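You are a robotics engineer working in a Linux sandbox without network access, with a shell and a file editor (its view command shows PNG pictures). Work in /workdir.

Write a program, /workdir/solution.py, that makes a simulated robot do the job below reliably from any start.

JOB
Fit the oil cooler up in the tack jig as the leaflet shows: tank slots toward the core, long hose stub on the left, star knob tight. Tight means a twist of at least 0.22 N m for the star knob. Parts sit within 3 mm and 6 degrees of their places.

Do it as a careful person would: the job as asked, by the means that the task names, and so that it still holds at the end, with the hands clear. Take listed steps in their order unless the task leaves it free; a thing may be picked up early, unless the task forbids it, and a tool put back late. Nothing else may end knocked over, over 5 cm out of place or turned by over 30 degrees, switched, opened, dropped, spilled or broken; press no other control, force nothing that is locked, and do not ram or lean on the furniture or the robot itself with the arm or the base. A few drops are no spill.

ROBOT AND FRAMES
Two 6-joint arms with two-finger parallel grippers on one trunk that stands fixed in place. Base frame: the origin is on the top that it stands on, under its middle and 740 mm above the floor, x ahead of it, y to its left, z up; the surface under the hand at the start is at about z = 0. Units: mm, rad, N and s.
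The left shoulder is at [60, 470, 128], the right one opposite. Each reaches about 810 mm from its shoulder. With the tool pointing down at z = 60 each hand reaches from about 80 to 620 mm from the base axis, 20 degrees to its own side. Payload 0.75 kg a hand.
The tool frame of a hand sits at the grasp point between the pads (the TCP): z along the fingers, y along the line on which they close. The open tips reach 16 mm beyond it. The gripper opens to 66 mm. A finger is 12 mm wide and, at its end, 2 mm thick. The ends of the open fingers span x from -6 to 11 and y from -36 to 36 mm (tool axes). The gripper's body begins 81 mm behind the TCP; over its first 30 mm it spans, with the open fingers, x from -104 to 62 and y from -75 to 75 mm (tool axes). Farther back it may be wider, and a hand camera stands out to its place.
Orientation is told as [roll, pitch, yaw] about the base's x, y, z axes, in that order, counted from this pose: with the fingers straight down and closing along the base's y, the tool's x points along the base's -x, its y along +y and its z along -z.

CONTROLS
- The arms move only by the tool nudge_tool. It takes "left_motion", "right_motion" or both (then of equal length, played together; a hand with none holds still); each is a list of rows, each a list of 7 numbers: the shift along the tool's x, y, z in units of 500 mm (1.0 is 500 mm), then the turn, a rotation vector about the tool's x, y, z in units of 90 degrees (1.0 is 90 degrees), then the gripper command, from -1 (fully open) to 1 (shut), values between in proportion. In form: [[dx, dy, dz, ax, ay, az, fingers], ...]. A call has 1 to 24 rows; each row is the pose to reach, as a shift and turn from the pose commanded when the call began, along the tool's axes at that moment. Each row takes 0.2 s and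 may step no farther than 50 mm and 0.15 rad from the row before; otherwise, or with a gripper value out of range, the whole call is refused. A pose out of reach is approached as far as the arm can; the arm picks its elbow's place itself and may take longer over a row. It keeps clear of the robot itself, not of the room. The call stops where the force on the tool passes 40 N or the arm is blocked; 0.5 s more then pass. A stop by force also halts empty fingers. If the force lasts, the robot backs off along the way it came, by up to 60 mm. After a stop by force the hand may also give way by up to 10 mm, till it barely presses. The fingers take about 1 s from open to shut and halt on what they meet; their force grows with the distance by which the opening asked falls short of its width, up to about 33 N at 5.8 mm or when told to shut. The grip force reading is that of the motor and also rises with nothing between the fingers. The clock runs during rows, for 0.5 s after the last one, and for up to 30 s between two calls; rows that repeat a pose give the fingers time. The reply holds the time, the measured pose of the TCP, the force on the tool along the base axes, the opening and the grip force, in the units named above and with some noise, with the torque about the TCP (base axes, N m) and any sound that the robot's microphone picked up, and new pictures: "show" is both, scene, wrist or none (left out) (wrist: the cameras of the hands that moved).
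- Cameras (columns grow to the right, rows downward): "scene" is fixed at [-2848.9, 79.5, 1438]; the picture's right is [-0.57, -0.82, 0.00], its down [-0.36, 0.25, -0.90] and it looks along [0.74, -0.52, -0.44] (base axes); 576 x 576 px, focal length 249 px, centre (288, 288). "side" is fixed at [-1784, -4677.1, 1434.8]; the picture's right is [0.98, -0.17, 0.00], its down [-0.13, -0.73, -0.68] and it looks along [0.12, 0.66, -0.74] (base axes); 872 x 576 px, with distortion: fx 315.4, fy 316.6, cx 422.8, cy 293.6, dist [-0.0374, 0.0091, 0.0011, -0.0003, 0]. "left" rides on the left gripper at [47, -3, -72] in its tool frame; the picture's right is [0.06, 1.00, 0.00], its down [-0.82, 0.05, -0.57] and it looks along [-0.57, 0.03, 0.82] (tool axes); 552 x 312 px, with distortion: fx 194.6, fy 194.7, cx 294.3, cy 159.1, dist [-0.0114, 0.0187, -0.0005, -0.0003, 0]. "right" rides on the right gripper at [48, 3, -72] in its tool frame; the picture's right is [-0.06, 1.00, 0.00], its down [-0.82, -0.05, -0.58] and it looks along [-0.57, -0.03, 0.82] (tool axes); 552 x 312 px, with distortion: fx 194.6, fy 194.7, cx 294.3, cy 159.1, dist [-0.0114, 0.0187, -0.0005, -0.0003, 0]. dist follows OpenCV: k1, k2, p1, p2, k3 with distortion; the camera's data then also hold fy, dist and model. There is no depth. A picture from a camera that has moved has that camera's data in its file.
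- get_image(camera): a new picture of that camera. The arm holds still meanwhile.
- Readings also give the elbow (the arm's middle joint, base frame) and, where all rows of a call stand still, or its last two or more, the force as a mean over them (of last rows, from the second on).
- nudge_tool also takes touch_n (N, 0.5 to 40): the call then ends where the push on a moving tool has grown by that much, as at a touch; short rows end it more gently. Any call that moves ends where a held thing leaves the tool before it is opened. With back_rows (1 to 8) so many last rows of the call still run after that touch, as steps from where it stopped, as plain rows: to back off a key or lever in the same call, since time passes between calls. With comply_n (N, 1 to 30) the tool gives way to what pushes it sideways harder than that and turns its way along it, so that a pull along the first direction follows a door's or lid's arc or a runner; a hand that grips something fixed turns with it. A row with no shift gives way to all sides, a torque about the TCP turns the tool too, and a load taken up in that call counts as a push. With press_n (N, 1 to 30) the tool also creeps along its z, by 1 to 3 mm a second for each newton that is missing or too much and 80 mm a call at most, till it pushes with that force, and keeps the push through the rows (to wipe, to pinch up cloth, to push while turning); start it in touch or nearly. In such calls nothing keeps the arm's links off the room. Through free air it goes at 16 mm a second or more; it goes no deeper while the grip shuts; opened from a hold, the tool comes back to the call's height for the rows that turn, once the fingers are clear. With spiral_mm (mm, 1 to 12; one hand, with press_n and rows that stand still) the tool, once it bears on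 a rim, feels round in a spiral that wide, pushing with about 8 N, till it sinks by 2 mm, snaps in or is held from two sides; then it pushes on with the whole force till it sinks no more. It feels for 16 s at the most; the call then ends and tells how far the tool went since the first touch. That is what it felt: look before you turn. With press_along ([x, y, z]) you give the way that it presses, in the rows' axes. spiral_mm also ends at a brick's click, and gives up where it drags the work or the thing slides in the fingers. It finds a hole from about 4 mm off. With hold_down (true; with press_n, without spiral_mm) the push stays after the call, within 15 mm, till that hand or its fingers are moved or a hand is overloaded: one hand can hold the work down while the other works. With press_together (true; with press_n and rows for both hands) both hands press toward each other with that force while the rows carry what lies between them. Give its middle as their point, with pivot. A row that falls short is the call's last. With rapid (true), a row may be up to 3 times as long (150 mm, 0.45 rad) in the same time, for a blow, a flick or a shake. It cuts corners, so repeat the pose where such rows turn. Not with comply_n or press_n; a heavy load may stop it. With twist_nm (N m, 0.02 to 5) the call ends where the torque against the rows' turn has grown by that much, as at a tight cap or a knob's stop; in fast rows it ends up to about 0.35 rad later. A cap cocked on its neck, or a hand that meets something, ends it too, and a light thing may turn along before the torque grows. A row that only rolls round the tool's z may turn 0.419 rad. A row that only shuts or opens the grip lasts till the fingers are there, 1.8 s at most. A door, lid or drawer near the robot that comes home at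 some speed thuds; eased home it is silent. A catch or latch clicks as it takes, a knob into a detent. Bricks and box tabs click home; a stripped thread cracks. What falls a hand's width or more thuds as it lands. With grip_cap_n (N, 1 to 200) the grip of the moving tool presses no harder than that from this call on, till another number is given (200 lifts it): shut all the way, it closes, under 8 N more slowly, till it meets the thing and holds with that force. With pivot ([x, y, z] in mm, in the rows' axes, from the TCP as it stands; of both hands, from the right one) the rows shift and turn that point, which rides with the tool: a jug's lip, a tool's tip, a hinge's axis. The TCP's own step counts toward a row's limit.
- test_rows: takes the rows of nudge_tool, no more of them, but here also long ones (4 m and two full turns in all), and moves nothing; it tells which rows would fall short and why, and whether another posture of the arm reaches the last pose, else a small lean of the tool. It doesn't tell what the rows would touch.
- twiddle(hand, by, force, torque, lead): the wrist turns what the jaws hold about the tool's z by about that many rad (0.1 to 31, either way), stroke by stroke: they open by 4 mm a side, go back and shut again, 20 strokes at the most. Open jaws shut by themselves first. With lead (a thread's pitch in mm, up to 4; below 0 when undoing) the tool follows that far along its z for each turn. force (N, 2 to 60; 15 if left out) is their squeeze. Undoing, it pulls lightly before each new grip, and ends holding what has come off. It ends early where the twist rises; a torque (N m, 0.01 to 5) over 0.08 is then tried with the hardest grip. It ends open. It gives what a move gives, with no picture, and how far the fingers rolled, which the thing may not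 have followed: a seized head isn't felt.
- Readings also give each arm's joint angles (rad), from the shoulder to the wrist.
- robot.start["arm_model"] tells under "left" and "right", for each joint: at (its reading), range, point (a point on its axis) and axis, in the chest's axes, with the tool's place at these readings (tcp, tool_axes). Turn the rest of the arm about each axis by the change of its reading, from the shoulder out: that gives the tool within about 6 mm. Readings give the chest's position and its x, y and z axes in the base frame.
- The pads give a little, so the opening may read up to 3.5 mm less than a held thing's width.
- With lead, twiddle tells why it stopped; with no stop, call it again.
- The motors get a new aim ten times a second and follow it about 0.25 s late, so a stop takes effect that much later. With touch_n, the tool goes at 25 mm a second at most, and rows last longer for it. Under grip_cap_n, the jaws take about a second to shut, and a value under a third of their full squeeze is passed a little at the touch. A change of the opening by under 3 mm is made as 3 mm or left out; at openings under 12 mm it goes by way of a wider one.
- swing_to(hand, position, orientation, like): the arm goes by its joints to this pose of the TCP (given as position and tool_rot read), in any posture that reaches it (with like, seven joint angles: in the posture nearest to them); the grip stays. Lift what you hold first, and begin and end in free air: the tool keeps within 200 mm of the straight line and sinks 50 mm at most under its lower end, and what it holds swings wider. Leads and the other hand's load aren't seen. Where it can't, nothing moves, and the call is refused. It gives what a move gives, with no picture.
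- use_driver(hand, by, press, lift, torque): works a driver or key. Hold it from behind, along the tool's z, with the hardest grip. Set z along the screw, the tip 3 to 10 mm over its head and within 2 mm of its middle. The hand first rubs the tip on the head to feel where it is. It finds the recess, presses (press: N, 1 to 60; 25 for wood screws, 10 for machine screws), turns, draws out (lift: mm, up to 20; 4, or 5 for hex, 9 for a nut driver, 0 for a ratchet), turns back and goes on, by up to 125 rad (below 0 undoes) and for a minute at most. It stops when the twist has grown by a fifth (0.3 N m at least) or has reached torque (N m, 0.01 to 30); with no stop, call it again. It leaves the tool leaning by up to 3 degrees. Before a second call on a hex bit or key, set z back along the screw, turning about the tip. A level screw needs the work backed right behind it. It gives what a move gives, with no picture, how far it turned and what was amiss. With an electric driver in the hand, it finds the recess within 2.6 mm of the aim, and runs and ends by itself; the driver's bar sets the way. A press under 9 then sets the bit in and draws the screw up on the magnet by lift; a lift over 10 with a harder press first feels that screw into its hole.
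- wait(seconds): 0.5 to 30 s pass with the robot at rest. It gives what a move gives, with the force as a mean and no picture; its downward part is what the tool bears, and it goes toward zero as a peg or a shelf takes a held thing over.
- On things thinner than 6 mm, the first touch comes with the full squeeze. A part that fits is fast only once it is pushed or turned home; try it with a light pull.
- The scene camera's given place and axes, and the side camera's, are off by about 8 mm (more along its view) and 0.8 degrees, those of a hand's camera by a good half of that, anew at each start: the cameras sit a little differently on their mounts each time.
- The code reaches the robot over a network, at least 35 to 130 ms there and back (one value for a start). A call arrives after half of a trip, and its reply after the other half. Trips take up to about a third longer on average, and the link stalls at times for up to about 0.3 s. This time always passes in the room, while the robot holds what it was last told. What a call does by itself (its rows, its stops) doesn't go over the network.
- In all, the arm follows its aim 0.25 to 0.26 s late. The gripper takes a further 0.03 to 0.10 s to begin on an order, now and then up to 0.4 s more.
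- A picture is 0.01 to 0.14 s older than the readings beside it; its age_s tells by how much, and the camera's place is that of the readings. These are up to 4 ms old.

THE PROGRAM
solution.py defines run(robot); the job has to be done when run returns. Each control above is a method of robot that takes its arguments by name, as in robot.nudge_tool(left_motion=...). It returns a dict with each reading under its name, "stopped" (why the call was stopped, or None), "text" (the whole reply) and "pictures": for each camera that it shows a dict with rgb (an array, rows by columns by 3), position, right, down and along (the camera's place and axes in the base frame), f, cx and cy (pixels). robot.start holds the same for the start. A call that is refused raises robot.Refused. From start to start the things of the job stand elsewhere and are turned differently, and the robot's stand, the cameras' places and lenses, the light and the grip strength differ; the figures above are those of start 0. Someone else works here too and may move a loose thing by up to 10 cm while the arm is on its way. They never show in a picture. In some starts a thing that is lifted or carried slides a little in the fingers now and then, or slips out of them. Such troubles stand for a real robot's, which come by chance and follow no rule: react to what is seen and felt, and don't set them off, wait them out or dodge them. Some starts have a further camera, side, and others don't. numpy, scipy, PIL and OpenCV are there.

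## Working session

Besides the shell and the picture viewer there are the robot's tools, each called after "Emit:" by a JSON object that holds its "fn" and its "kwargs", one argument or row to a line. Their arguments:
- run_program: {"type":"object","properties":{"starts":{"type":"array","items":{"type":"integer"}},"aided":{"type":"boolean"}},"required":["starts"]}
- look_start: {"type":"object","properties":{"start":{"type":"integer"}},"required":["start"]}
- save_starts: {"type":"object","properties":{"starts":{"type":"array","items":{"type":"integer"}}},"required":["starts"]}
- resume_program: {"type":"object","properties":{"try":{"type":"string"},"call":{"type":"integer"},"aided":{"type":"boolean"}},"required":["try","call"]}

Start 0 reads:
t: 0.0
left_position: [294.7, 296.9, 305.0]
left_tool_rot: [0.008, 0.01, -0.002]
left_ft_force: [0.0, -0.3, 0.8]
left_wrist_torque: [0.01, 0.01, 0.0]
left_grip_width: 66.0
left_finger_force: 0.1
left_joint angles: [0.635, -0.187, 0.0, 1.52, 0.002, 1.822, 0.634]
left_elbow: [62.1, 467.9, 434.2]
right_position: [288.1, -20.5, 214.2]
right_tool_rot: [-0.016, 0.009, 0.003]
right_ft_force: [-0.3, 0.0, 0.9]
right_wrist_torque: [0.01, -0.04, 0.01]
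right_grip_width: 66.0
right_finger_force: 0.0
right_joint angles: [1.101, 0.585, 0.0, 0.754, 0.002, 1.82, 1.098]
right_elbow: [157.9, -278.0, 344.9]
chest position: [0.2, -0.2, 127.9]
chest axes: [[1.0, 0.0, 0.0], [0.0, 1.0, 0.0], [0.0, 0.0, 1.0]]
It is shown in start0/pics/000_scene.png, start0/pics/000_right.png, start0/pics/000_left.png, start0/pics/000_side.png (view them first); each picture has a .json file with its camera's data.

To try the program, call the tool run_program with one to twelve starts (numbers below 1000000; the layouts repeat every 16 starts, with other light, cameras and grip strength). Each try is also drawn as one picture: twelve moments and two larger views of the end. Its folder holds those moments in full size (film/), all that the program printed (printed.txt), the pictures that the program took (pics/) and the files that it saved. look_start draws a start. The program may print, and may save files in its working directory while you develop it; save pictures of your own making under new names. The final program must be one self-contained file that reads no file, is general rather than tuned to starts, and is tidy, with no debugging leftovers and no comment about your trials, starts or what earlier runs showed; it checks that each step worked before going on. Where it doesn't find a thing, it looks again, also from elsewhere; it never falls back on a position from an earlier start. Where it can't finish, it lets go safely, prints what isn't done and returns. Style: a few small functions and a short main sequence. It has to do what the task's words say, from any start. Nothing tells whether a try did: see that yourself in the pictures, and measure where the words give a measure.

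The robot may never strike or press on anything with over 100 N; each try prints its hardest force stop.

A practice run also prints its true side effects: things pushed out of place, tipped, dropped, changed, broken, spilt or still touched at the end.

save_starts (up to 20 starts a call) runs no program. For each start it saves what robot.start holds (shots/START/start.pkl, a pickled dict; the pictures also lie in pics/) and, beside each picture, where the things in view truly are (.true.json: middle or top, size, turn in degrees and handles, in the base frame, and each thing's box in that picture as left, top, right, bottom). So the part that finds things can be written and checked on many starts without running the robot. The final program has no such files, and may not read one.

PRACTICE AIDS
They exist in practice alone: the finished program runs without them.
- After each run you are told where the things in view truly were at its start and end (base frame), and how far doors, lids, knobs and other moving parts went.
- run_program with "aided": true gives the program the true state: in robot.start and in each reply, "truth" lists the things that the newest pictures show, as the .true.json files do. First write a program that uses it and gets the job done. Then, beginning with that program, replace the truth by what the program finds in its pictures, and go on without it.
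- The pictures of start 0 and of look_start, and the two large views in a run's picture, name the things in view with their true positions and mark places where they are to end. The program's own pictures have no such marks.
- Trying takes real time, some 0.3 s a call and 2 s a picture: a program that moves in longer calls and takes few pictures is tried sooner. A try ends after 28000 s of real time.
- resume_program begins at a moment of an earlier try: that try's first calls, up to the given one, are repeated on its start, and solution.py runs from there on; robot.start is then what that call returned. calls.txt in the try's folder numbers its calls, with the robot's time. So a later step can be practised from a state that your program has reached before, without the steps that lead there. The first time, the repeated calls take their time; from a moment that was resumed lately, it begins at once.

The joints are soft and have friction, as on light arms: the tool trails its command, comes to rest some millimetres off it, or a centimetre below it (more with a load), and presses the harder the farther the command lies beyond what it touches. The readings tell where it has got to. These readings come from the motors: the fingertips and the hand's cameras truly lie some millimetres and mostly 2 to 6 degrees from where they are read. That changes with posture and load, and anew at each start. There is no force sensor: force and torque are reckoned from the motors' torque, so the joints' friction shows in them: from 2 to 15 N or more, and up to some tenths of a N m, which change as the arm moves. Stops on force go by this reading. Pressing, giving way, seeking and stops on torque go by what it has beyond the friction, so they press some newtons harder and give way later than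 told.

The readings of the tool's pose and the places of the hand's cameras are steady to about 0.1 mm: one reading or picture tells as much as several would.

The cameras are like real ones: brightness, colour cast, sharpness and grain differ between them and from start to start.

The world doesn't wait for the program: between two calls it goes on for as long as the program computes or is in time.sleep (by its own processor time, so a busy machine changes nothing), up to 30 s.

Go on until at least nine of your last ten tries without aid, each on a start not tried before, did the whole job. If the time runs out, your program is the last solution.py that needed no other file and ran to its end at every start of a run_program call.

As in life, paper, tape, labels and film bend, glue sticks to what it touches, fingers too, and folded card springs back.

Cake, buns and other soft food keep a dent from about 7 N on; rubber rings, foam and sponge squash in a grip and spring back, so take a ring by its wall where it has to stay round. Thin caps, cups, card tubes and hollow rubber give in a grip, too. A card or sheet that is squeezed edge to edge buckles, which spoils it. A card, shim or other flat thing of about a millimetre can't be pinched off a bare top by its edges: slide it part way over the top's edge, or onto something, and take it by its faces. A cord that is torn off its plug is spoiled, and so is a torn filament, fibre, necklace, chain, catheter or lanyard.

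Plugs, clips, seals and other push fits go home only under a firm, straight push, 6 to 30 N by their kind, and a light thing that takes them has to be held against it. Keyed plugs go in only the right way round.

```bash
cd /workdir; ls -laR . | head -50; cat start0/pics/*.json; nproc; free -g; python3 -c "import cv2,scipy,numpy;print(cv2.__version__,scipy.__version__,numpy.__version__)"
```

```text
.:
total 16
drwxr-xr-x  4 agent agent 4096 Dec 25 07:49 .
drwxr-xr-x 22 root  root  4096 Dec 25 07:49 ..
drwxr-xr-x  2 agent agent 4096 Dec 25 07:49 pics
drwxr-xr-x  3 agent agent 4096 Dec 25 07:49 start0

./pics:
total 8
drwxr-xr-x 2 agent agent 4096 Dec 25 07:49 .
drwxr-xr-x 4 agent agent 4096 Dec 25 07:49 ..

./start0:
total 12
drwxr-xr-x 3 agent agent 4096 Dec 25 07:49 .
drwxr-xr-x 4 agent agent 4096 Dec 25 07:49 ..
drwxr-xr-x 2 agent agent 4096 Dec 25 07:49 pics

./start0/pics:
total 1720
drwxr-xr-x 2 agent agent   4096 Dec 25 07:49 .
drwxr-xr-x 3 agent agent   4096 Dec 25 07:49 ..
-rw-r--r-- 1 agent agent    274 Jan  1  1970 000_left.json
-rw-r--r-- 1 agent agent 236298 Jan  1  1970 000_left.png
-rw-r--r-- 1 agent agent    276 Jan  1  1970 000_right.json
-rw-r--r-- 1 agent agent 222320 Jan  1  1970 000_right.png
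-rw-r--r-- 1 agent agent    198 Jan  1  1970 000_scene.json
-rw-r--r-- 1 agent agent 510669 Jan  1  1970 000_scene.png
-rw-r--r-- 1 agent agent    279 Jan  1  1970 000_side.json
-rw-r--r-- 1 agent agent 759335 Jan  1  1970 000_side.png
{"position": [247.9, 294.2, 376.0], "right": [-0.0594, 0.9982, 0.0084], "down": [0.8228, 0.0443, 0.5665], "along": [0.5651, 0.0405, -0.824], "f": 194.6, "cx": 294.3, "cy": 159.1, "fy": 194.7, "dist": [-0.0114, 0.0187, -0.0005, -0.0003, 0], "model": "radial", "age_s": 0.047}{"position": [239.7, -16.8, 286.6], "right": [0.056, 0.9984, -0.0152], "down": [0.8213, -0.0375, 0.5692], "along": [0.5677, -0.0443, -0.8221], "f": 194.6, "cx": 294.3, "cy": 159.1, "fy": 194.7, "dist": [-0.0114, 0.0187, -0.0005, -0.0003, 0], "model": "radial", "age_s": 0.045}{"position": [-2848.9, 79.5, 1438.0], "right": [-0.5745, -0.8185, 0.0], "down": [-0.3572, 0.2507, -0.8998], "along": [0.7365, -0.5169, -0.4364], "f": 249.1, "cx": 288.0, "cy": 288.0, "age_s": 0.051}{"position": [-1784.0, -4677.1, 1434.8], "right": [0.9847, -0.1742, 0.0], "down": [-0.1285, -0.7263, -0.6752], "along": [0.1176, 0.6649, -0.7376], "f": 315.4, "cx": 422.8, "cy": 293.6, "fy": 316.6, "dist": [-0.0374, 0.0091, 0.0011, -0.0003, 0], "model": "radial", "age_s": 0.035}2
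               total        used        free      shared  buff/cache   available
Mem:               3           0           3           0           0           3
Swap:              0           0           0
4.12.0 1.16.1 2.3.5
```

View /workdir/start0/pics/000_scene.png

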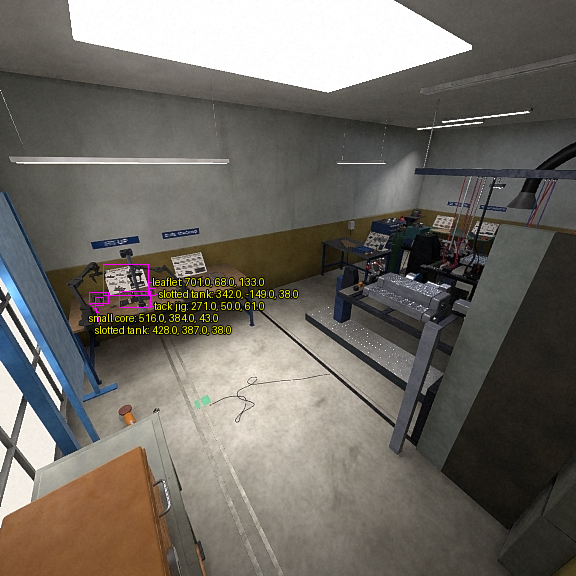

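View /workdir/start0/pics/000_right.png

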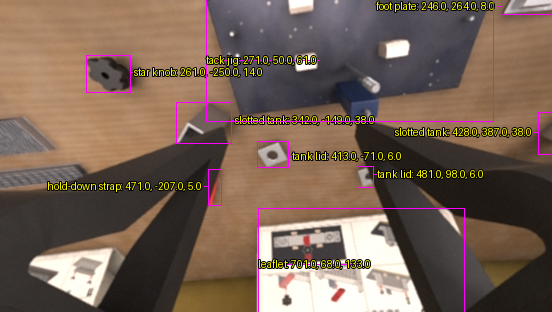

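View /workdir/start0/pics/000_left.png

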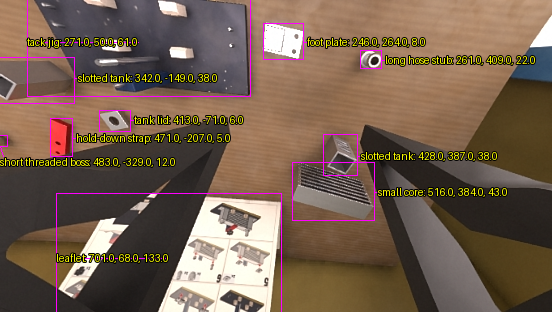

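View /workdir/start0/pics/000_side.png

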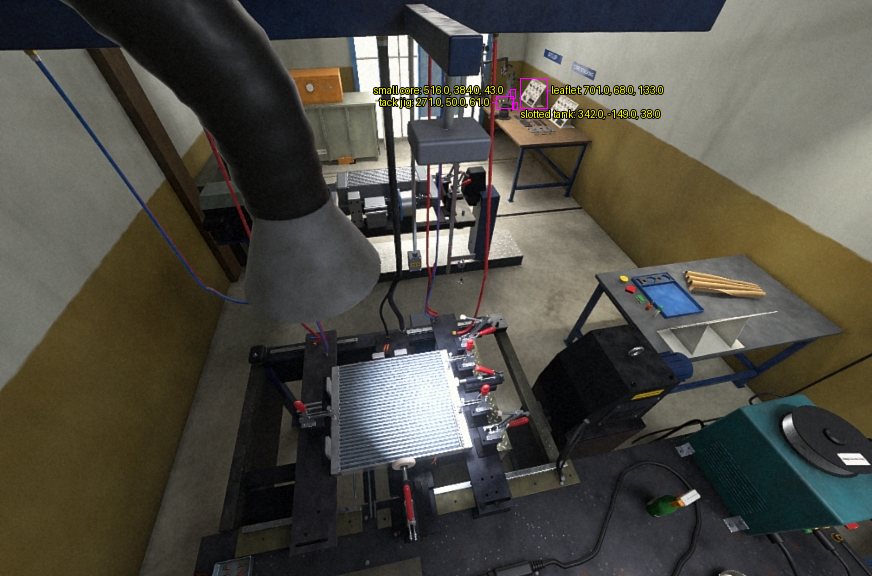

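Emit:
{"fn": "save_starts", "kwargs": {
  "starts": [0,1,2,3,4,5,6,7,8,9,10,11,12,13,14,15]
}}

```text
shots/0: start.pkl, pics/000_scene.true.json, pics/000_right.true.json, pics/000_left.true.json, pics/000_side.true.json
shots/1: start.pkl, pics/000_scene.true.json, pics/000_right.true.json, pics/000_left.true.json, pics/000_side.true.json
shots/2: start.pkl, pics/000_scene.true.json, pics/000_right.true.json, pics/000_left.true.json, pics/000_side.true.json
shots/3: start.pkl, pics/000_scene.true.json, pics/000_right.true.json, pics/000_left.true.json, pics/000_side.true.json
shots/4: start.pkl, pics/000_scene.true.json, pics/000_right.true.json, pics/000_left.true.json, pics/000_side.true.json
shots/5: start.pkl, pics/000_scene.true.json, pics/000_right.true.json, pics/000_left.true.json, pics/000_side.true.json
shots/6: start.pkl, pics/000_scene.true.json, pics/000_right.true.json, pics/000_left.true.json, pics/000_side.true.json
shots/7: start.pkl, pics/000_scene.true.json, pics/000_right.true.json, pics/000_left.true.json, pics/000_side.true.json
shots/8: start.pkl, pics/000_scene.true.json, pics/000_right.true.json, pics/000_left.true.json, pics/000_side.true.json
shots/9: start.pkl, pics/000_scene.true.json, pics/000_right.true.json, pics/000_left.true.json, pics/000_side.true.json
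shots/10: start.pkl, pics/000_scene.true.json, pics/000_right.true.json, pics/000_left.true.json, pics/000_side.true.json
shots/11: start.pkl, pics/000_scene.true.json, pics/000_right.true.json, pics/000_left.true.json, pics/000_side.true.json
shots/12: start.pkl, pics/000_scene.true.json, pics/000_right.true.json, pics/000_left.true.json, pics/000_side.true.json
shots/13: start.pkl, pics/000_scene.true.json, pics/000_right.true.json, pics/000_left.true.json, pics/000_side.true.json
shots/14: start.pkl, pics/000_scene.true.json, pics/000_right.true.json, pics/000_left.true.json, pics/000_side.true.json
shots/15: start.pkl, pics/000_scene.true.json, pics/000_right.true.json, pics/000_left.true.json, pics/000_side.true.json
```

Emit:
{"fn": "look_start", "kwargs": {
  "start": 1
}}

```text
t: 0.0
left_position: [306.7, 284.5, 304.8]
left_tool_rot: [0.009, 0.01, -0.002]
left_ft_force: [-0.3, 0.0, -0.8]
left_wrist_torque: [-0.03, -0.03, -0.03]
left_grip_width: 66.0
left_finger_force: 0.0
left_joint angles: [0.646, -0.131, 0.0, 1.461, 0.0, 1.824, 0.642]
left_elbow: [76.1, 458.2, 432.8]
right_position: [347.3, -61.2, 214.4]
right_tool_rot: [-0.014, 0.01, 0.003]
right_ft_force: [-0.2, -0.5, 0.3]
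right_wrist_torque: [0.02, 0.01, 0.0]
right_grip_width: 66.0
right_finger_force: 0.1
right_joint angles: [0.958, 0.56, 0.0, 0.798, 0.0, 1.801, 0.953]
right_elbow: [181.1, -298.1, 351.0]
chest position: [0.0, 0.1, 127.8]
chest axes: [[1.0, 0.0, 0.0], [0.0, 1.0, 0.0], [0.0, 0.0, 1.0]]
head pan, tilt: [0.183, 1.112]
pictures: runs/002_start1/pics/000_scene.png, runs/002_start1/pics/000_right.png, runs/002_start1/pics/000_left.png, runs/002_start1/pics/000_side.png
```

```bash
cd /workdir; for f in shots/0/pics/*.true.json; do echo $f; cat $f; echo; done; python3 -c "
import pickle,pprint
d=pickle.load(open('shots/0/start.pkl','rb'))
for k,v in d.items():
    if k=='pictures':
        for c,p in v.items(): print(c,{a:(b if a!='rgb' else b.shape) for a,b in p.items()})
    else: print(k, v)
"
```

```text
shots/0/pics/000_left.true.json
{"time_s": 0.0, "things": [{"name": "small core", "centre": [516.0, 384.0, 43.0], "size": [160.0, 40.0, 86.0], "yaw": 76.0, "tilt": 0, "foot_top_z": [0.0, 86.0], "box": [292, 162, 374, 220]}, {"name": "hold-down strap", "centre": [471.0, -207.0, 5.0], "size": [26.0, 94.0, 10.0], "yaw": -119.0, "tilt": 0, "foot_top_z": [0.0, 10.0], "box": [50, 118, 72, 156]}, {"name": "foot plate", "centre": [246.0, 264.0, 8.0], "size": [62.0, 40.0, 16.0], "yaw": 83.0, "tilt": 0, "foot_top_z": [0.0, 16.0], "box": [263, 23, 303, 59]}, {"name": "slotted tank", "centre": [428.0, 387.0, 38.0], "size": [36.0, 40.0, 76.0], "yaw": -21.0, "tilt": 0, "foot_top_z": [0.0, 76.0], "box": [323, 134, 357, 175]}, {"name": "tank lid", "centre": [481.0, 98.0, 6.0], "size": [36.0, 40.0, 12.0], "yaw": 107.0, "tilt": 0, "foot_top_z": [0.0, 12.0]}, {"name": "slotted tank", "centre": [342.0, -149.0, 38.0], "size": [36.0, 40.0, 76.0], "yaw": 43.0, "tilt": 0, "foot_top_z": [0.0, 76.0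], "box": [-6, 57, 74, 103]}, {"name": "tank lid", "centre": [413.0, -71.0, 6.0], "size": [36.0, 40.0, 12.0], "yaw": -164.0, "tilt": 0, "foot_top_z": [0.0, 12.0], "box": [99, 110, 130, 131]}, {"name": "long hose stub", "centre": [261.0, 409.0, 22.0], "size": [26.0, 26.0, 44.0], "yaw": 125.0, "tilt": 0, "foot_top_z": [0.0, 44.0], "box": [360, 50, 381, 68]}, {"name": "short threaded boss", "centre": [483.0, -329.0, 12.0], "size": [26.0, 26.0, 24.0], "yaw": -110.0, "tilt": 0, "foot_top_z": [0.0, 24.0], "box": [-1, 135, 7, 146]}, {"name": "star knob", "centre": [261.0, -250.0, 14.0], "size": [42.0, 38.0, 27.0], "yaw": -150.0, "tilt": 0, "foot_top_z": [0.0, 27.0]}, {"name": "tack jig", "centre": [271.0, 50.0, 61.0], "size": [310.0, 135.0, 122.0], "yaw": -90.0, "tilt": 0, "foot_top_z": [0.0, 122.0], "box": [27, -12, 250, 96]}, {"name": "leaflet", "centre": [701.0, 68.0, 133.0], "size": [420.0, 193.0, 265.0], "yaw": -89.0, "tilt": 0, "foot_top_z": [0.0, 265.0], "box": [56, 193, 281, 327]}]}
shots/0/pics/000_right.true.json
{"time_s": 0.0, "things": [{"name": "small core", "centre": [516.0, 384.0, 43.0], "size": [160.0, 40.0, 86.0], "yaw": 76.0, "tilt": 0, "foot_top_z": [0.0, 86.0]}, {"name": "hold-down strap", "centre": [471.0, -207.0, 5.0], "size": [26.0, 94.0, 10.0], "yaw": -119.0, "tilt": 0, "foot_top_z": [0.0, 10.0], "box": [208, 169, 221, 205]}, {"name": "foot plate", "centre": [246.0, 264.0, 8.0], "size": [62.0, 40.0, 16.0], "yaw": 83.0, "tilt": 0, "foot_top_z": [0.0, 16.0], "box": [501, -15, 584, 14]}, {"name": "slotted tank", "centre": [428.0, 387.0, 38.0], "size": [36.0, 40.0, 76.0], "yaw": -21.0, "tilt": 0, "foot_top_z": [0.0, 76.0], "box": [538, 112, 590, 154]}, {"name": "tank lid", "centre": [481.0, 98.0, 6.0], "size": [36.0, 40.0, 12.0], "yaw": 107.0, "tilt": 0, "foot_top_z":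 [0.0, 12.0], "box": [357, 166, 373, 187]}, {"name": "slotted tank", "centre": [342.0, -149.0, 38.0], "size": [36.0, 40.0, 76.0], "yaw": 43.0, "tilt": 0, "foot_top_z": [0.0, 76.0], "box": [176, 102, 231, 143]}, {"name": "tank lid", "centre": [413.0, -71.0, 6.0], "size": [36.0, 40.0, 12.0], "yaw": -164.0, "tilt": 0, "foot_top_z": [0.0, 12.0], "box": [257, 141, 288, 167]}, {"name": "long hose stub", "centre": [261.0, 409.0, 22.0], "size": [26.0, 26.0, 44.0], "yaw": 125.0, "tilt": 0, "foot_top_z": [0.0, 44.0]}, {"name": "short threaded boss", "centre": [483.0, -329.0, 12.0], "size": [26.0, 26.0, 24.0], "yaw": -110.0, "tilt": 0, "foot_top_z": [0.0, 24.0]}, {"name": "star knob", "centre": [261.0, -250.0, 14.0], "size": [42.0, 38.0, 27.0], "yaw": -150.0, "tilt": 0, "foot_top_z": [0.0, 27.0], "box": [86, 55, 130, 92]}, {"name": "tack jig", "centre": [271.0, 50.0, 61.0], "size": [310.0, 135.0, 122.0], "yaw": -90.0, "tilt": 0, "foot_top_z": [0.0, 122.0], "box": [206, -5, 493, 121]}, {"name": "leaflet", "centre": [701.0, 68.0, 133.0], "size": [420.0, 193.0, 265.0], "yaw": -89.0, "tilt": 0, "foot_top_z": [0.0, 265.0], "box": [258, 208, 464, 321]}]}
shots/0/pics/000_scene.true.json
{"time_s": 0.0, "things": [{"name": "small core", "centre": [516.0, 384.0, 43.0], "size": [160.0, 40.0, 86.0], "yaw": 76.0, "tilt": 0, "foot_top_z": [0.0, 86.0], "box": [89, 292, 108, 303]}, {"name": "hold-down strap", "centre": [471.0, -207.0, 5.0], "size": [26.0, 94.0, 10.0], "yaw": -119.0, "tilt": 0, "foot_top_z": [0.0, 10.0]}, {"name": "foot plate", "centre": [246.0, 264.0, 8.0], "size": [62.0, 40.0, 16.0], "yaw": 83.0, "tilt": 0, "foot_top_z": [0.0, 16.0]}, {"name": "slotted tank", "centre": [428.0, 387.0, 38.0], "size": [36.0, 40.0, 76.0], "yaw": -21.0, "tilt": 0, "foot_top_z": [0.0, 76.0], "box": [95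, 297, 103, 305]}, {"name": "tank lid", "centre": [481.0, 98.0, 6.0], "size": [36.0, 40.0, 12.0], "yaw": 107.0, "tilt": 0, "foot_top_z": [0.0, 12.0]}, {"name": "slotted tank", "centre": [342.0, -149.0, 38.0], "size": [36.0, 40.0, 76.0], "yaw": 43.0, "tilt": 0, "foot_top_z": [0.0, 76.0], "box": [149, 288, 155, 295]}, {"name": "tank lid", "centre": [413.0, -71.0, 6.0], "size": [36.0, 40.0, 12.0], "yaw": -164.0, "tilt": 0, "foot_top_z": [0.0, 12.0]}, {"name": "long hose stub", "centre": [261.0, 409.0, 22.0], "size": [26.0, 26.0, 44.0], "yaw": 125.0, "tilt": 0, "foot_top_z": [0.0, 44.0]}, {"name": "short threaded boss", "centre": [483.0, -329.0, 12.0], "size": [26.0, 26.0, 24.0], "yaw": -110.0, "tilt": 0, "foot_top_z": [0.0, 24.0]}, {"name": "star knob", "centre": [261.0, -250.0, 14.0], "size": [42.0, 38.0, 27.0], "yaw": -150.0, "tilt": 0, "foot_top_z": [0.0, 27.0]}, {"name": "tack jig", "centre": [271.0, 50.0, 61.0], "size": [310.0, 135.0, 122.0], "yaw": -90.0, "tilt": 0, "foot_top_z": [0.0, 122.0], "box": [119, 291, 150, 307]}, {"name": "leaflet", "centre": [701.0, 68.0, 133.0], "size": [420.0, 193.0, 265.0], "yaw": -89.0, "tilt": 0, "foot_top_z": [0.0, 265.0], "box": [103, 264, 148, 295]}]}
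shots/0/pics/000_side.true.json
{"time_s": 0.0, "things": [{"name": "small core", "centre": [516.0, 384.0, 43.0], "size": [160.0, 40.0, 86.0], "yaw": 76.0, "tilt": 0, "foot_top_z": [0.0, 86.0], "box": [510, 89, 515, 98]}, {"name": "hold-down strap", "centre": [471.0, -207.0, 5.0], "size": [26.0, 94.0, 10.0], "yaw": -119.0, "tilt": 0, "foot_top_z": [0.0, 10.0]}, {"name": "foot plate", "centre": [246.0, 264.0, 8.0], "size": [62.0, 40.0, 16.0], "yaw": 83.0, "tilt": 0, "foot_top_z": [0.0, 16.0]}, {"name": "slotted tank", "centre": [428.0, 387.0, 38.0], "size": [36.0, 40.0, 76.0], "yaw": -21.0, "tilt": 0, "foot_top_z": [0.0, 76.0]}, {"name": "tank lid", "centre": [481.0, 98.0, 6.0], "size": [36.0, 40.0, 12.0], "yaw": 107.0, "tilt": 0, "foot_top_z": [0.0, 12.0]}, {"name": "slotted tank", "centre": [342.0, -149.0, 38.0], "size": [36.0, 40.0, 76.0], "yaw": 43.0, "tilt": 0, "foot_top_z": [0.0, 76.0], "box": [512, 102, 517, 109]}, {"name": "tank lid", "centre": [413.0, -71.0, 6.0], "size": [36.0, 40.0, 12.0], "yaw": -164.0, "tilt": 0, "foot_top_z": [0.0, 12.0]}, {"name": "long hose stub", "centre": [261.0, 409.0, 22.0], "size": [26.0, 26.0, 44.0], "yaw": 125.0, "tilt": 0, "foot_top_z": [0.0, 44.0]}, {"name": "short threaded boss", "centre": [483.0, -329.0, 12.0], "size": [26.0, 26.0, 24.0], "yaw": -110.0, "tilt": 0, "foot_top_z": [0.0, 24.0]}, {"name": "star knob", "centre": [261.0, -250.0, 14.0], "size": [42.0, 38.0, 27.0], "yaw": -150.0, "tilt": 0, "foot_top_z": [0.0, 27.0]}, {"name": "tack jig", "centre": [271.0, 50.0, 61.0], "size": [310.0, 135.0, 122.0], "yaw": -90.0, "tilt": 0, "foot_top_z": [0.0, 122.0], "box": [496, 96, 513, 108]}, {"name": "leaflet", "centre": [701.0, 68.0, 133.0], "size": [420.0, 193.0, 265.0], "yaw": -89.0, "tilt": 0, "foot_top_z": [0.0, 265.0], "box":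 [520, 78, 547, 108]}]}
stopped None
text t: 0.0
left_position: [294.7, 296.9, 305.0]
left_tool_rot: [0.008, 0.01, -0.002]
left_ft_force: [0.0, -0.3, 0.8]
left_wrist_torque: [0.01, 0.01, 0.0]
left_grip_width: 66.0
left_finger_force: 0.1
left_joint angles: [0.635, -0.187, 0.0, 1.52, 0.002, 1.822, 0.634]
left_elbow: [62.1, 467.9, 434.2]
right_position: [288.1, -20.5, 214.2]
right_tool_rot: [-0.016, 0.009, 0.003]
right_ft_force: [-0.3, 0.0, 0.9]
right_wrist_torque: [0.01, -0.04, 0.01]
right_grip_width: 66.0
right_finger_force: 0.0
right_joint angles: [1.101, 0.585, 0.0, 0.754, 0.002, 1.82, 1.098]
right_elbow: [157.9, -278.0, 344.9]
chest position: [0.2, -0.2, 127.9]
chest axes: [[1.0, 0.0, 0.0], [0.0, 1.0, 0.0], [0.0, 0.0, 1.0]]
t 0.0
left_position [294.7, 296.9, 305.0]
left_tool_rot [0.008, 0.01, -0.002]
left_ft_force [0.0, -0.3, 0.8]
left_wrist_torque [0.01, 0.01, 0.0]
left_grip_width 66.0
left_finger_force 0.1
left_joint angles [0.635, -0.187, 0.0, 1.52, 0.002, 1.822, 0.634]
left_elbow [62.1, 467.9, 434.2]
right_position [288.1, -20.5, 214.2]
right_tool_rot [-0.016, 0.009, 0.003]
right_ft_force [-0.3, 0.0, 0.9]
right_wrist_torque [0.01, -0.04, 0.01]
right_grip_width 66.0
right_finger_force 0.0
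right_joint angles [1.101, 0.585, 0.0, 0.754, 0.002, 1.82, 1.098]
right_elbow [157.9, -278.0, 344.9]
chest position [0.2, -0.2, 127.9]
chest axes [[1.0, 0.0, 0.0], [0.0, 1.0, 0.0], [0.0, 0.0, 1.0]]
scene {'position': array([-2848.9,    79.5,  1438. ]), 'right': array([-0.5745, -0.8185,  0.    ]), 'down': array([-0.3572,  0.2507, -0.8998]), 'along': array([ 0.7365, -0.5169, -0.4364]), 'f': 249.1, 'cx': 288.0, 'cy': 288.0, 'age_s': 0.051, 'rgb': (576, 576, 3)}
right {'position': array([239.7, -16.8, 286.6]), 'right': array([ 0.056 ,  0.9984, -0.0152]), 'down': array([ 0.8213, -0.0375,  0.5692]), 'along': array([ 0.5677, -0.0443, -0.8221]), 'f': 194.6, 'cx': 294.3, 'cy': 159.1, 'fy': 194.7, 'dist': array([-0.0114,  0.0187, -0.0005, -0.0003,  0.    ]), 'model': 'radial', 'age_s': 0.045, 'rgb': (312, 552, 3)}
left {'position': array([247.9, 294.2, 376. ]), 'right': array([-0.0594,  0.9982,  0.0084]), 'down': array([0.8228, 0.0443, 0.5665]), 'along': array([ 0.5651,  0.0405, -0.824 ]), 'f': 194.6, 'cx': 294.3, 'cy': 159.1, 'fy': 194.7, 'dist': array([-0.0114,  0.0187, -0.0005, -0.0003,  0.    ]), 'model': 'radial', 'age_s': 0.047, 'rgb': (312, 552, 3)}
side {'position': array([-1784. , -4677.1,  1434.8]), 'right': array([ 0.9847, -0.1742,  0.    ]), 'down': array([-0.1285, -0.7263, -0.6752]), 'along': array([ 0.1176,  0.6649, -0.7376]), 'f': 315.4, 'cx': 422.8, 'cy': 293.6, 'fy': 316.6, 'dist': array([-0.0374,  0.0091,  0.0011, -0.0003,  0.    ]), 'model': 'radial', 'age_s': 0.035, 'rgb': (576, 872, 3)}
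arm_model {'left': {'at': [0.63513, -0.1871, 0.0, 1.51948, 0.00175, 1.82247, 0.63338], 'range': [[-3.05433, 3.05433], [-1.81514, 1.22173], [0.0, 0.0], [0.03491, 3.10669], [-3.05433, 3.05433], [-1.8326, 2.19911], [-3.05433, 3.05433]], 'point': [[60.0, 470.0, -48.0], [60.0, 470.0, 0.0], [60.0, 470.0, 0.0], [62.2, 468.4, 305.9], [218.7, 353.1, 353.1], [296.9, 295.4, 376.7], [295.6, 296.1, 272.0]], 'axis': [[0.0, 0.0, -1.0], [0.5932, 0.805, 0.0], [0.0, 0.0, 0.0], [0.5932, 0.805, 0.0], [-0.7823, 0.5765, -0.236], [0.5936, 0.8048, -0.0017], [0.0118, -0.0066, 0.9999]], 'slides': [False, False, False, False, False, False, False], 'tcp': [294.6, 296.8, 177.0], 'tool_axes': [[-0.9999, 0.0013, 0.011], [0.0014, 1.0, 0.0066], [-0.011, 0.0066, -0.9999]]}, 'right': {'at': [1.1006, 0.58538, 0.0, 0.75468, 0.00087, 1.81968, 1.09711], 'range': [[-3.05433, 3.05433], [-1.81514, 1.22173], [0.0, 0.0], [0.03491, 3.10669], [-3.05433, 3.05433], [-1.8326, 2.19911], [-3.05433, 3.05433]], 'point': [[60.0, -470.0, -48.0], [60.0, -470.0, 0.0], [60.0, -470.0, 0.0], [157.6, -278.0, 217.2], [245.8, -104.4, 262.9], [289.9, -17.6, 285.8], [288.9, -19.3, 181.1]], 'axis': [[0.0, 0.0, 1.0], [-0.8915, 0.453, 0.0], [0.0, 0.0, 0.0], [-0.8915, 0.453, 0.0], [0.441, 0.8679, 0.2288], [-0.8916, 0.4528, 0.0009], [-0.0089, -0.0157, -0.9998]], 'slides': [False, False, False, False, False, False, False], 'tcp': [288.2, -20.7, 86.1], 'tool_axes': [[-1.0, -0.0029, 0.0082], [-0.003, 0.9999, -0.0156], [-0.0081, -0.0157, -0.9998]]}}
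```

```bash
cd /workdir; mkdir -p tmp; python3 -c "
import cv2,numpy as np
ims=[]
for s in range(8):
    ims.append(np.hstack([cv2.imread(f'shots/{s}/pics/000_{c}.png') for c in ['left','right']]) if 1 else 0)
    print(ims[-1].shape)
"; python3 -c "
import pickle
for s in range(16):
    d=pickle.load(open(f'shots/{s}/start.pkl','rb'))
    print(s,d['left_position'],d['right_position'],list(d['pictures']))
    for c in ['left','right']:
        p=d['pictures'][c]; print('   ',p['rgb'].shape,{a:b for a,b in p.items() if a in('f','fy','cx','cy','dist','model')})
"
```

```text
(312, 1104, 3)
(312, 1104, 3)
(312, 1104, 3)
(312, 1104, 3)
(312, 1104, 3)
(312, 1104, 3)
(312, 1104, 3)
(312, 1104, 3)
0 [294.7, 296.9, 305.0] [288.1, -20.5, 214.2] ['scene', 'right', 'left', 'side']
    (312, 552, 3) {'f': 194.6, 'cx': 294.3, 'cy': 159.1, 'fy': 194.7, 'dist': array([-0.0114,  0.0187, -0.0005, -0.0003,  0.    ]), 'model': 'radial'}
    (312, 552, 3) {'f': 194.6, 'cx': 294.3, 'cy': 159.1, 'fy': 194.7, 'dist': array([-0.0114,  0.0187, -0.0005, -0.0003,  0.    ]), 'model': 'radial'}
1 [306.7, 284.5, 304.8] [347.3, -61.2, 214.4] ['scene', 'right', 'left', 'side']
    (312, 552, 3) {'f': 194.6, 'cx': 294.3, 'cy': 159.1, 'fy': 194.7, 'dist': array([-0.0114,  0.0187, -0.0005, -0.0003,  0.    ]), 'model': 'radial'}
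    (312, 552, 3) {'f': 194.6, 'cx': 294.3, 'cy': 159.1, 'fy': 194.7, 'dist': array([-0.0114,  0.0187, -0.0005, -0.0003,  0.    ]), 'model': 'radial'}
2 [392.4, 264.5, 215.8] [288.9, -10.1, 214.0] ['scene', 'right', 'left', 'side']
    (312, 552, 3) {'f': 194.6, 'cx': 294.3, 'cy': 159.1, 'fy': 194.7, 'dist': array([-0.0114,  0.0187, -0.0005, -0.0003,  0.    ]), 'model': 'radial'}
    (312, 552, 3) {'f': 194.6, 'cx': 294.3, 'cy': 159.1, 'fy': 194.7, 'dist': array([-0.0114,  0.0187, -0.0005, -0.0003,  0.    ]), 'model': 'radial'}
3 [295.9, 367.5, 259.1] [289.2, 4.5, 213.8] ['scene', 'right', 'left', 'side']
    (312, 552, 3) {'f': 194.6, 'cx': 294.3, 'cy': 159.1, 'fy': 194.7, 'dist': array([-0.0114,  0.0187, -0.0005, -0.0003,  0.    ]), 'model': 'radial'}
    (312, 552, 3) {'f': 194.6, 'cx': 294.3, 'cy': 159.1, 'fy': 194.7, 'dist': array([-0.0114,  0.0187, -0.0005, -0.0003,  0.    ]), 'model': 'radial'}
4 [314.0, 276.3, 305.9] [286.9, -34.7, 234.7] ['scene', 'right', 'left', 'side']
    (312, 552, 3) {'f': 194.6, 'cx': 294.3, 'cy': 159.1, 'fy': 194.7, 'dist': array([-0.0114,  0.0187, -0.0005, -0.0003,  0.    ]), 'model': 'radial'}
    (312, 552, 3) {'f': 194.6, 'cx': 294.3, 'cy': 159.1, 'fy': 194.7, 'dist': array([-0.0114,  0.0187, -0.0005, -0.0003,  0.    ]), 'model': 'radial'}
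5 [316.3, 274.0, 319.6] [348.1, -57.0, 214.3] ['scene', 'right', 'left', 'side']
    (312, 552, 3) {'f': 194.6, 'cx': 294.3, 'cy': 159.1, 'fy': 194.7, 'dist': array([-0.0114,  0.0187, -0.0005, -0.0003,  0.    ]), 'model': 'radial'}
    (312, 552, 3) {'f': 194.6, 'cx': 294.3, 'cy': 159.1, 'fy': 194.7, 'dist': array([-0.0114,  0.0187, -0.0005, -0.0003,  0.    ]), 'model': 'radial'}
6 [406.7, 333.0, 257.1] [286.9, -32.8, 237.7] ['scene', 'right', 'left', 'side']
    (312, 552, 3) {'f': 194.6, 'cx': 294.3, 'cy': 159.1, 'fy': 194.7, 'dist': array([-0.0114,  0.0187, -0.0005, -0.0003,  0.    ]), 'model': 'radial'}
    (312, 552, 3) {'f': 194.6, 'cx': 294.3, 'cy': 159.1, 'fy': 194.7, 'dist': array([-0.0114,  0.0187, -0.0005, -0.0003,  0.    ]), 'model': 'radial'}
7 [334.3, 295.8, 264.6] [284.5, -48.2, 252.5] ['scene', 'right', 'left', 'side']
    (312, 552, 3) {'f': 194.6, 'cx': 294.3, 'cy': 159.1, 'fy': 194.7, 'dist': array([-0.0114,  0.0187, -0.0005, -0.0003,  0.    ]), 'model': 'radial'}
    (312, 552, 3) {'f': 194.6, 'cx': 294.3, 'cy': 159.1, 'fy': 194.7, 'dist': array([-0.0114,  0.0187, -0.0005, -0.0003,  0.    ]), 'model': 'radial'}
8 [331.8, 254.0, 279.4] [288.7, -4.9, 214.0] ['scene', 'right', 'left', 'side']
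    (312, 552, 3) {'f': 194.6, 'cx': 294.3, 'cy': 159.1, 'fy': 194.7, 'dist': array([-0.0114,  0.0187, -0.0005, -0.0003,  0.    ]), 'model': 'radial'}
    (312, 552, 3) {'f': 194.6, 'cx': 294.3, 'cy': 159.1, 'fy': 194.7, 'dist': array([-0.0114,  0.0187, -0.0005, -0.0003,  0.    ]), 'model': 'radial'}
9 [278.1, 218.9, 307.5] [288.1, -23.1, 235.4] ['scene', 'right', 'left', 'side']
    (312, 552, 3) {'f': 194.6, 'cx': 294.3, 'cy': 159.1, 'fy': 194.7, 'dist': array([-0.0114,  0.0187, -0.0005, -0.0003,  0.    ]), 'model': 'radial'}
    (312, 552, 3) {'f': 194.6, 'cx': 294.3, 'cy': 159.1, 'fy': 194.7, 'dist': array([-0.0114,  0.0187, -0.0005, -0.0003,  0.    ]), 'model': 'radial'}
10 [290.9, 301.6, 339.6] [288.5, -5.4, 214.2] ['scene', 'right', 'left', 'side']
    (312, 552, 3) {'f': 194.6, 'cx': 294.3, 'cy': 159.1, 'fy': 194.7, 'dist': array([-0.0114,  0.0187, -0.0005, -0.0003,  0.    ]), 'model': 'radial'}
    (312, 552, 3) {'f': 194.6, 'cx': 294.3, 'cy': 159.1, 'fy': 194.7, 'dist': array([-0.0114,  0.0187, -0.0005, -0.0003,  0.    ]), 'model': 'radial'}
11 [288.8, 303.0, 316.4] [289.5, 11.6, 200.9] ['scene', 'right', 'left', 'side']
    (312, 552, 3) {'f': 194.6, 'cx': 294.3, 'cy': 159.1, 'fy': 194.7, 'dist': array([-0.0114,  0.0187, -0.0005, -0.0003,  0.    ]), 'model': 'radial'}
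    (312, 552, 3) {'f': 194.6, 'cx': 294.3, 'cy': 159.1, 'fy': 194.7, 'dist': array([-0.0114,  0.0187, -0.0005, -0.0003,  0.    ]), 'model': 'radial'}
12 [295.8, 194.7, 299.3] [288.4, -23.2, 258.0] ['scene', 'right', 'left', 'side']
    (312, 552, 3) {'f': 194.6, 'cx': 294.3, 'cy': 159.1, 'fy': 194.7, 'dist': array([-0.0114,  0.0187, -0.0005, -0.0003,  0.    ]), 'model': 'radial'}
    (312, 552, 3) {'f': 194.6, 'cx': 294.3, 'cy': 159.1, 'fy': 194.7, 'dist': array([-0.0114,  0.0187, -0.0005, -0.0003,  0.    ]), 'model': 'radial'}
13 [399.3, 335.0, 241.4] [348.0, -61.3, 213.7] ['scene', 'right', 'left', 'side']
    (312, 552, 3) {'f': 194.6, 'cx': 294.3, 'cy': 159.1, 'fy': 194.7, 'dist': array([-0.0114,  0.0187, -0.0005, -0.0003,  0.    ]), 'model': 'radial'}
    (312, 552, 3) {'f': 194.6, 'cx': 294.3, 'cy': 159.1, 'fy': 194.7, 'dist': array([-0.0114,  0.0187, -0.0005, -0.0003,  0.    ]), 'model': 'radial'}
14 [281.2, 215.3, 299.0] [340.0, -91.4, 215.1] ['scene', 'right', 'left', 'side']
    (312, 552, 3) {'f': 194.6, 'cx': 294.3, 'cy': 159.1, 'fy': 194.7, 'dist': array([-0.0114,  0.0187, -0.0005, -0.0003,  0.    ]), 'model': 'radial'}
    (312, 552, 3) {'f': 194.6, 'cx': 294.3, 'cy': 159.1, 'fy': 194.7, 'dist': array([-0.0114,  0.0187, -0.0005, -0.0003,  0.    ]), 'model': 'radial'}
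15 [361.8, 207.6, 215.4] [346.6, -63.7, 213.7] ['scene', 'right', 'left', 'side']
    (312, 552, 3) {'f': 194.6, 'cx': 294.3, 'cy': 159.1, 'fy': 194.7, 'dist': array([-0.0114,  0.0187, -0.0005, -0.0003,  0.    ]), 'model': 'radial'}
    (312, 552, 3) {'f': 194.6, 'cx': 294.3, 'cy': 159.1, 'fy': 194.7, 'dist': array([-0.0114,  0.0187, -0.0005, -0.0003,  0.    ]), 'model': 'radial'}
```

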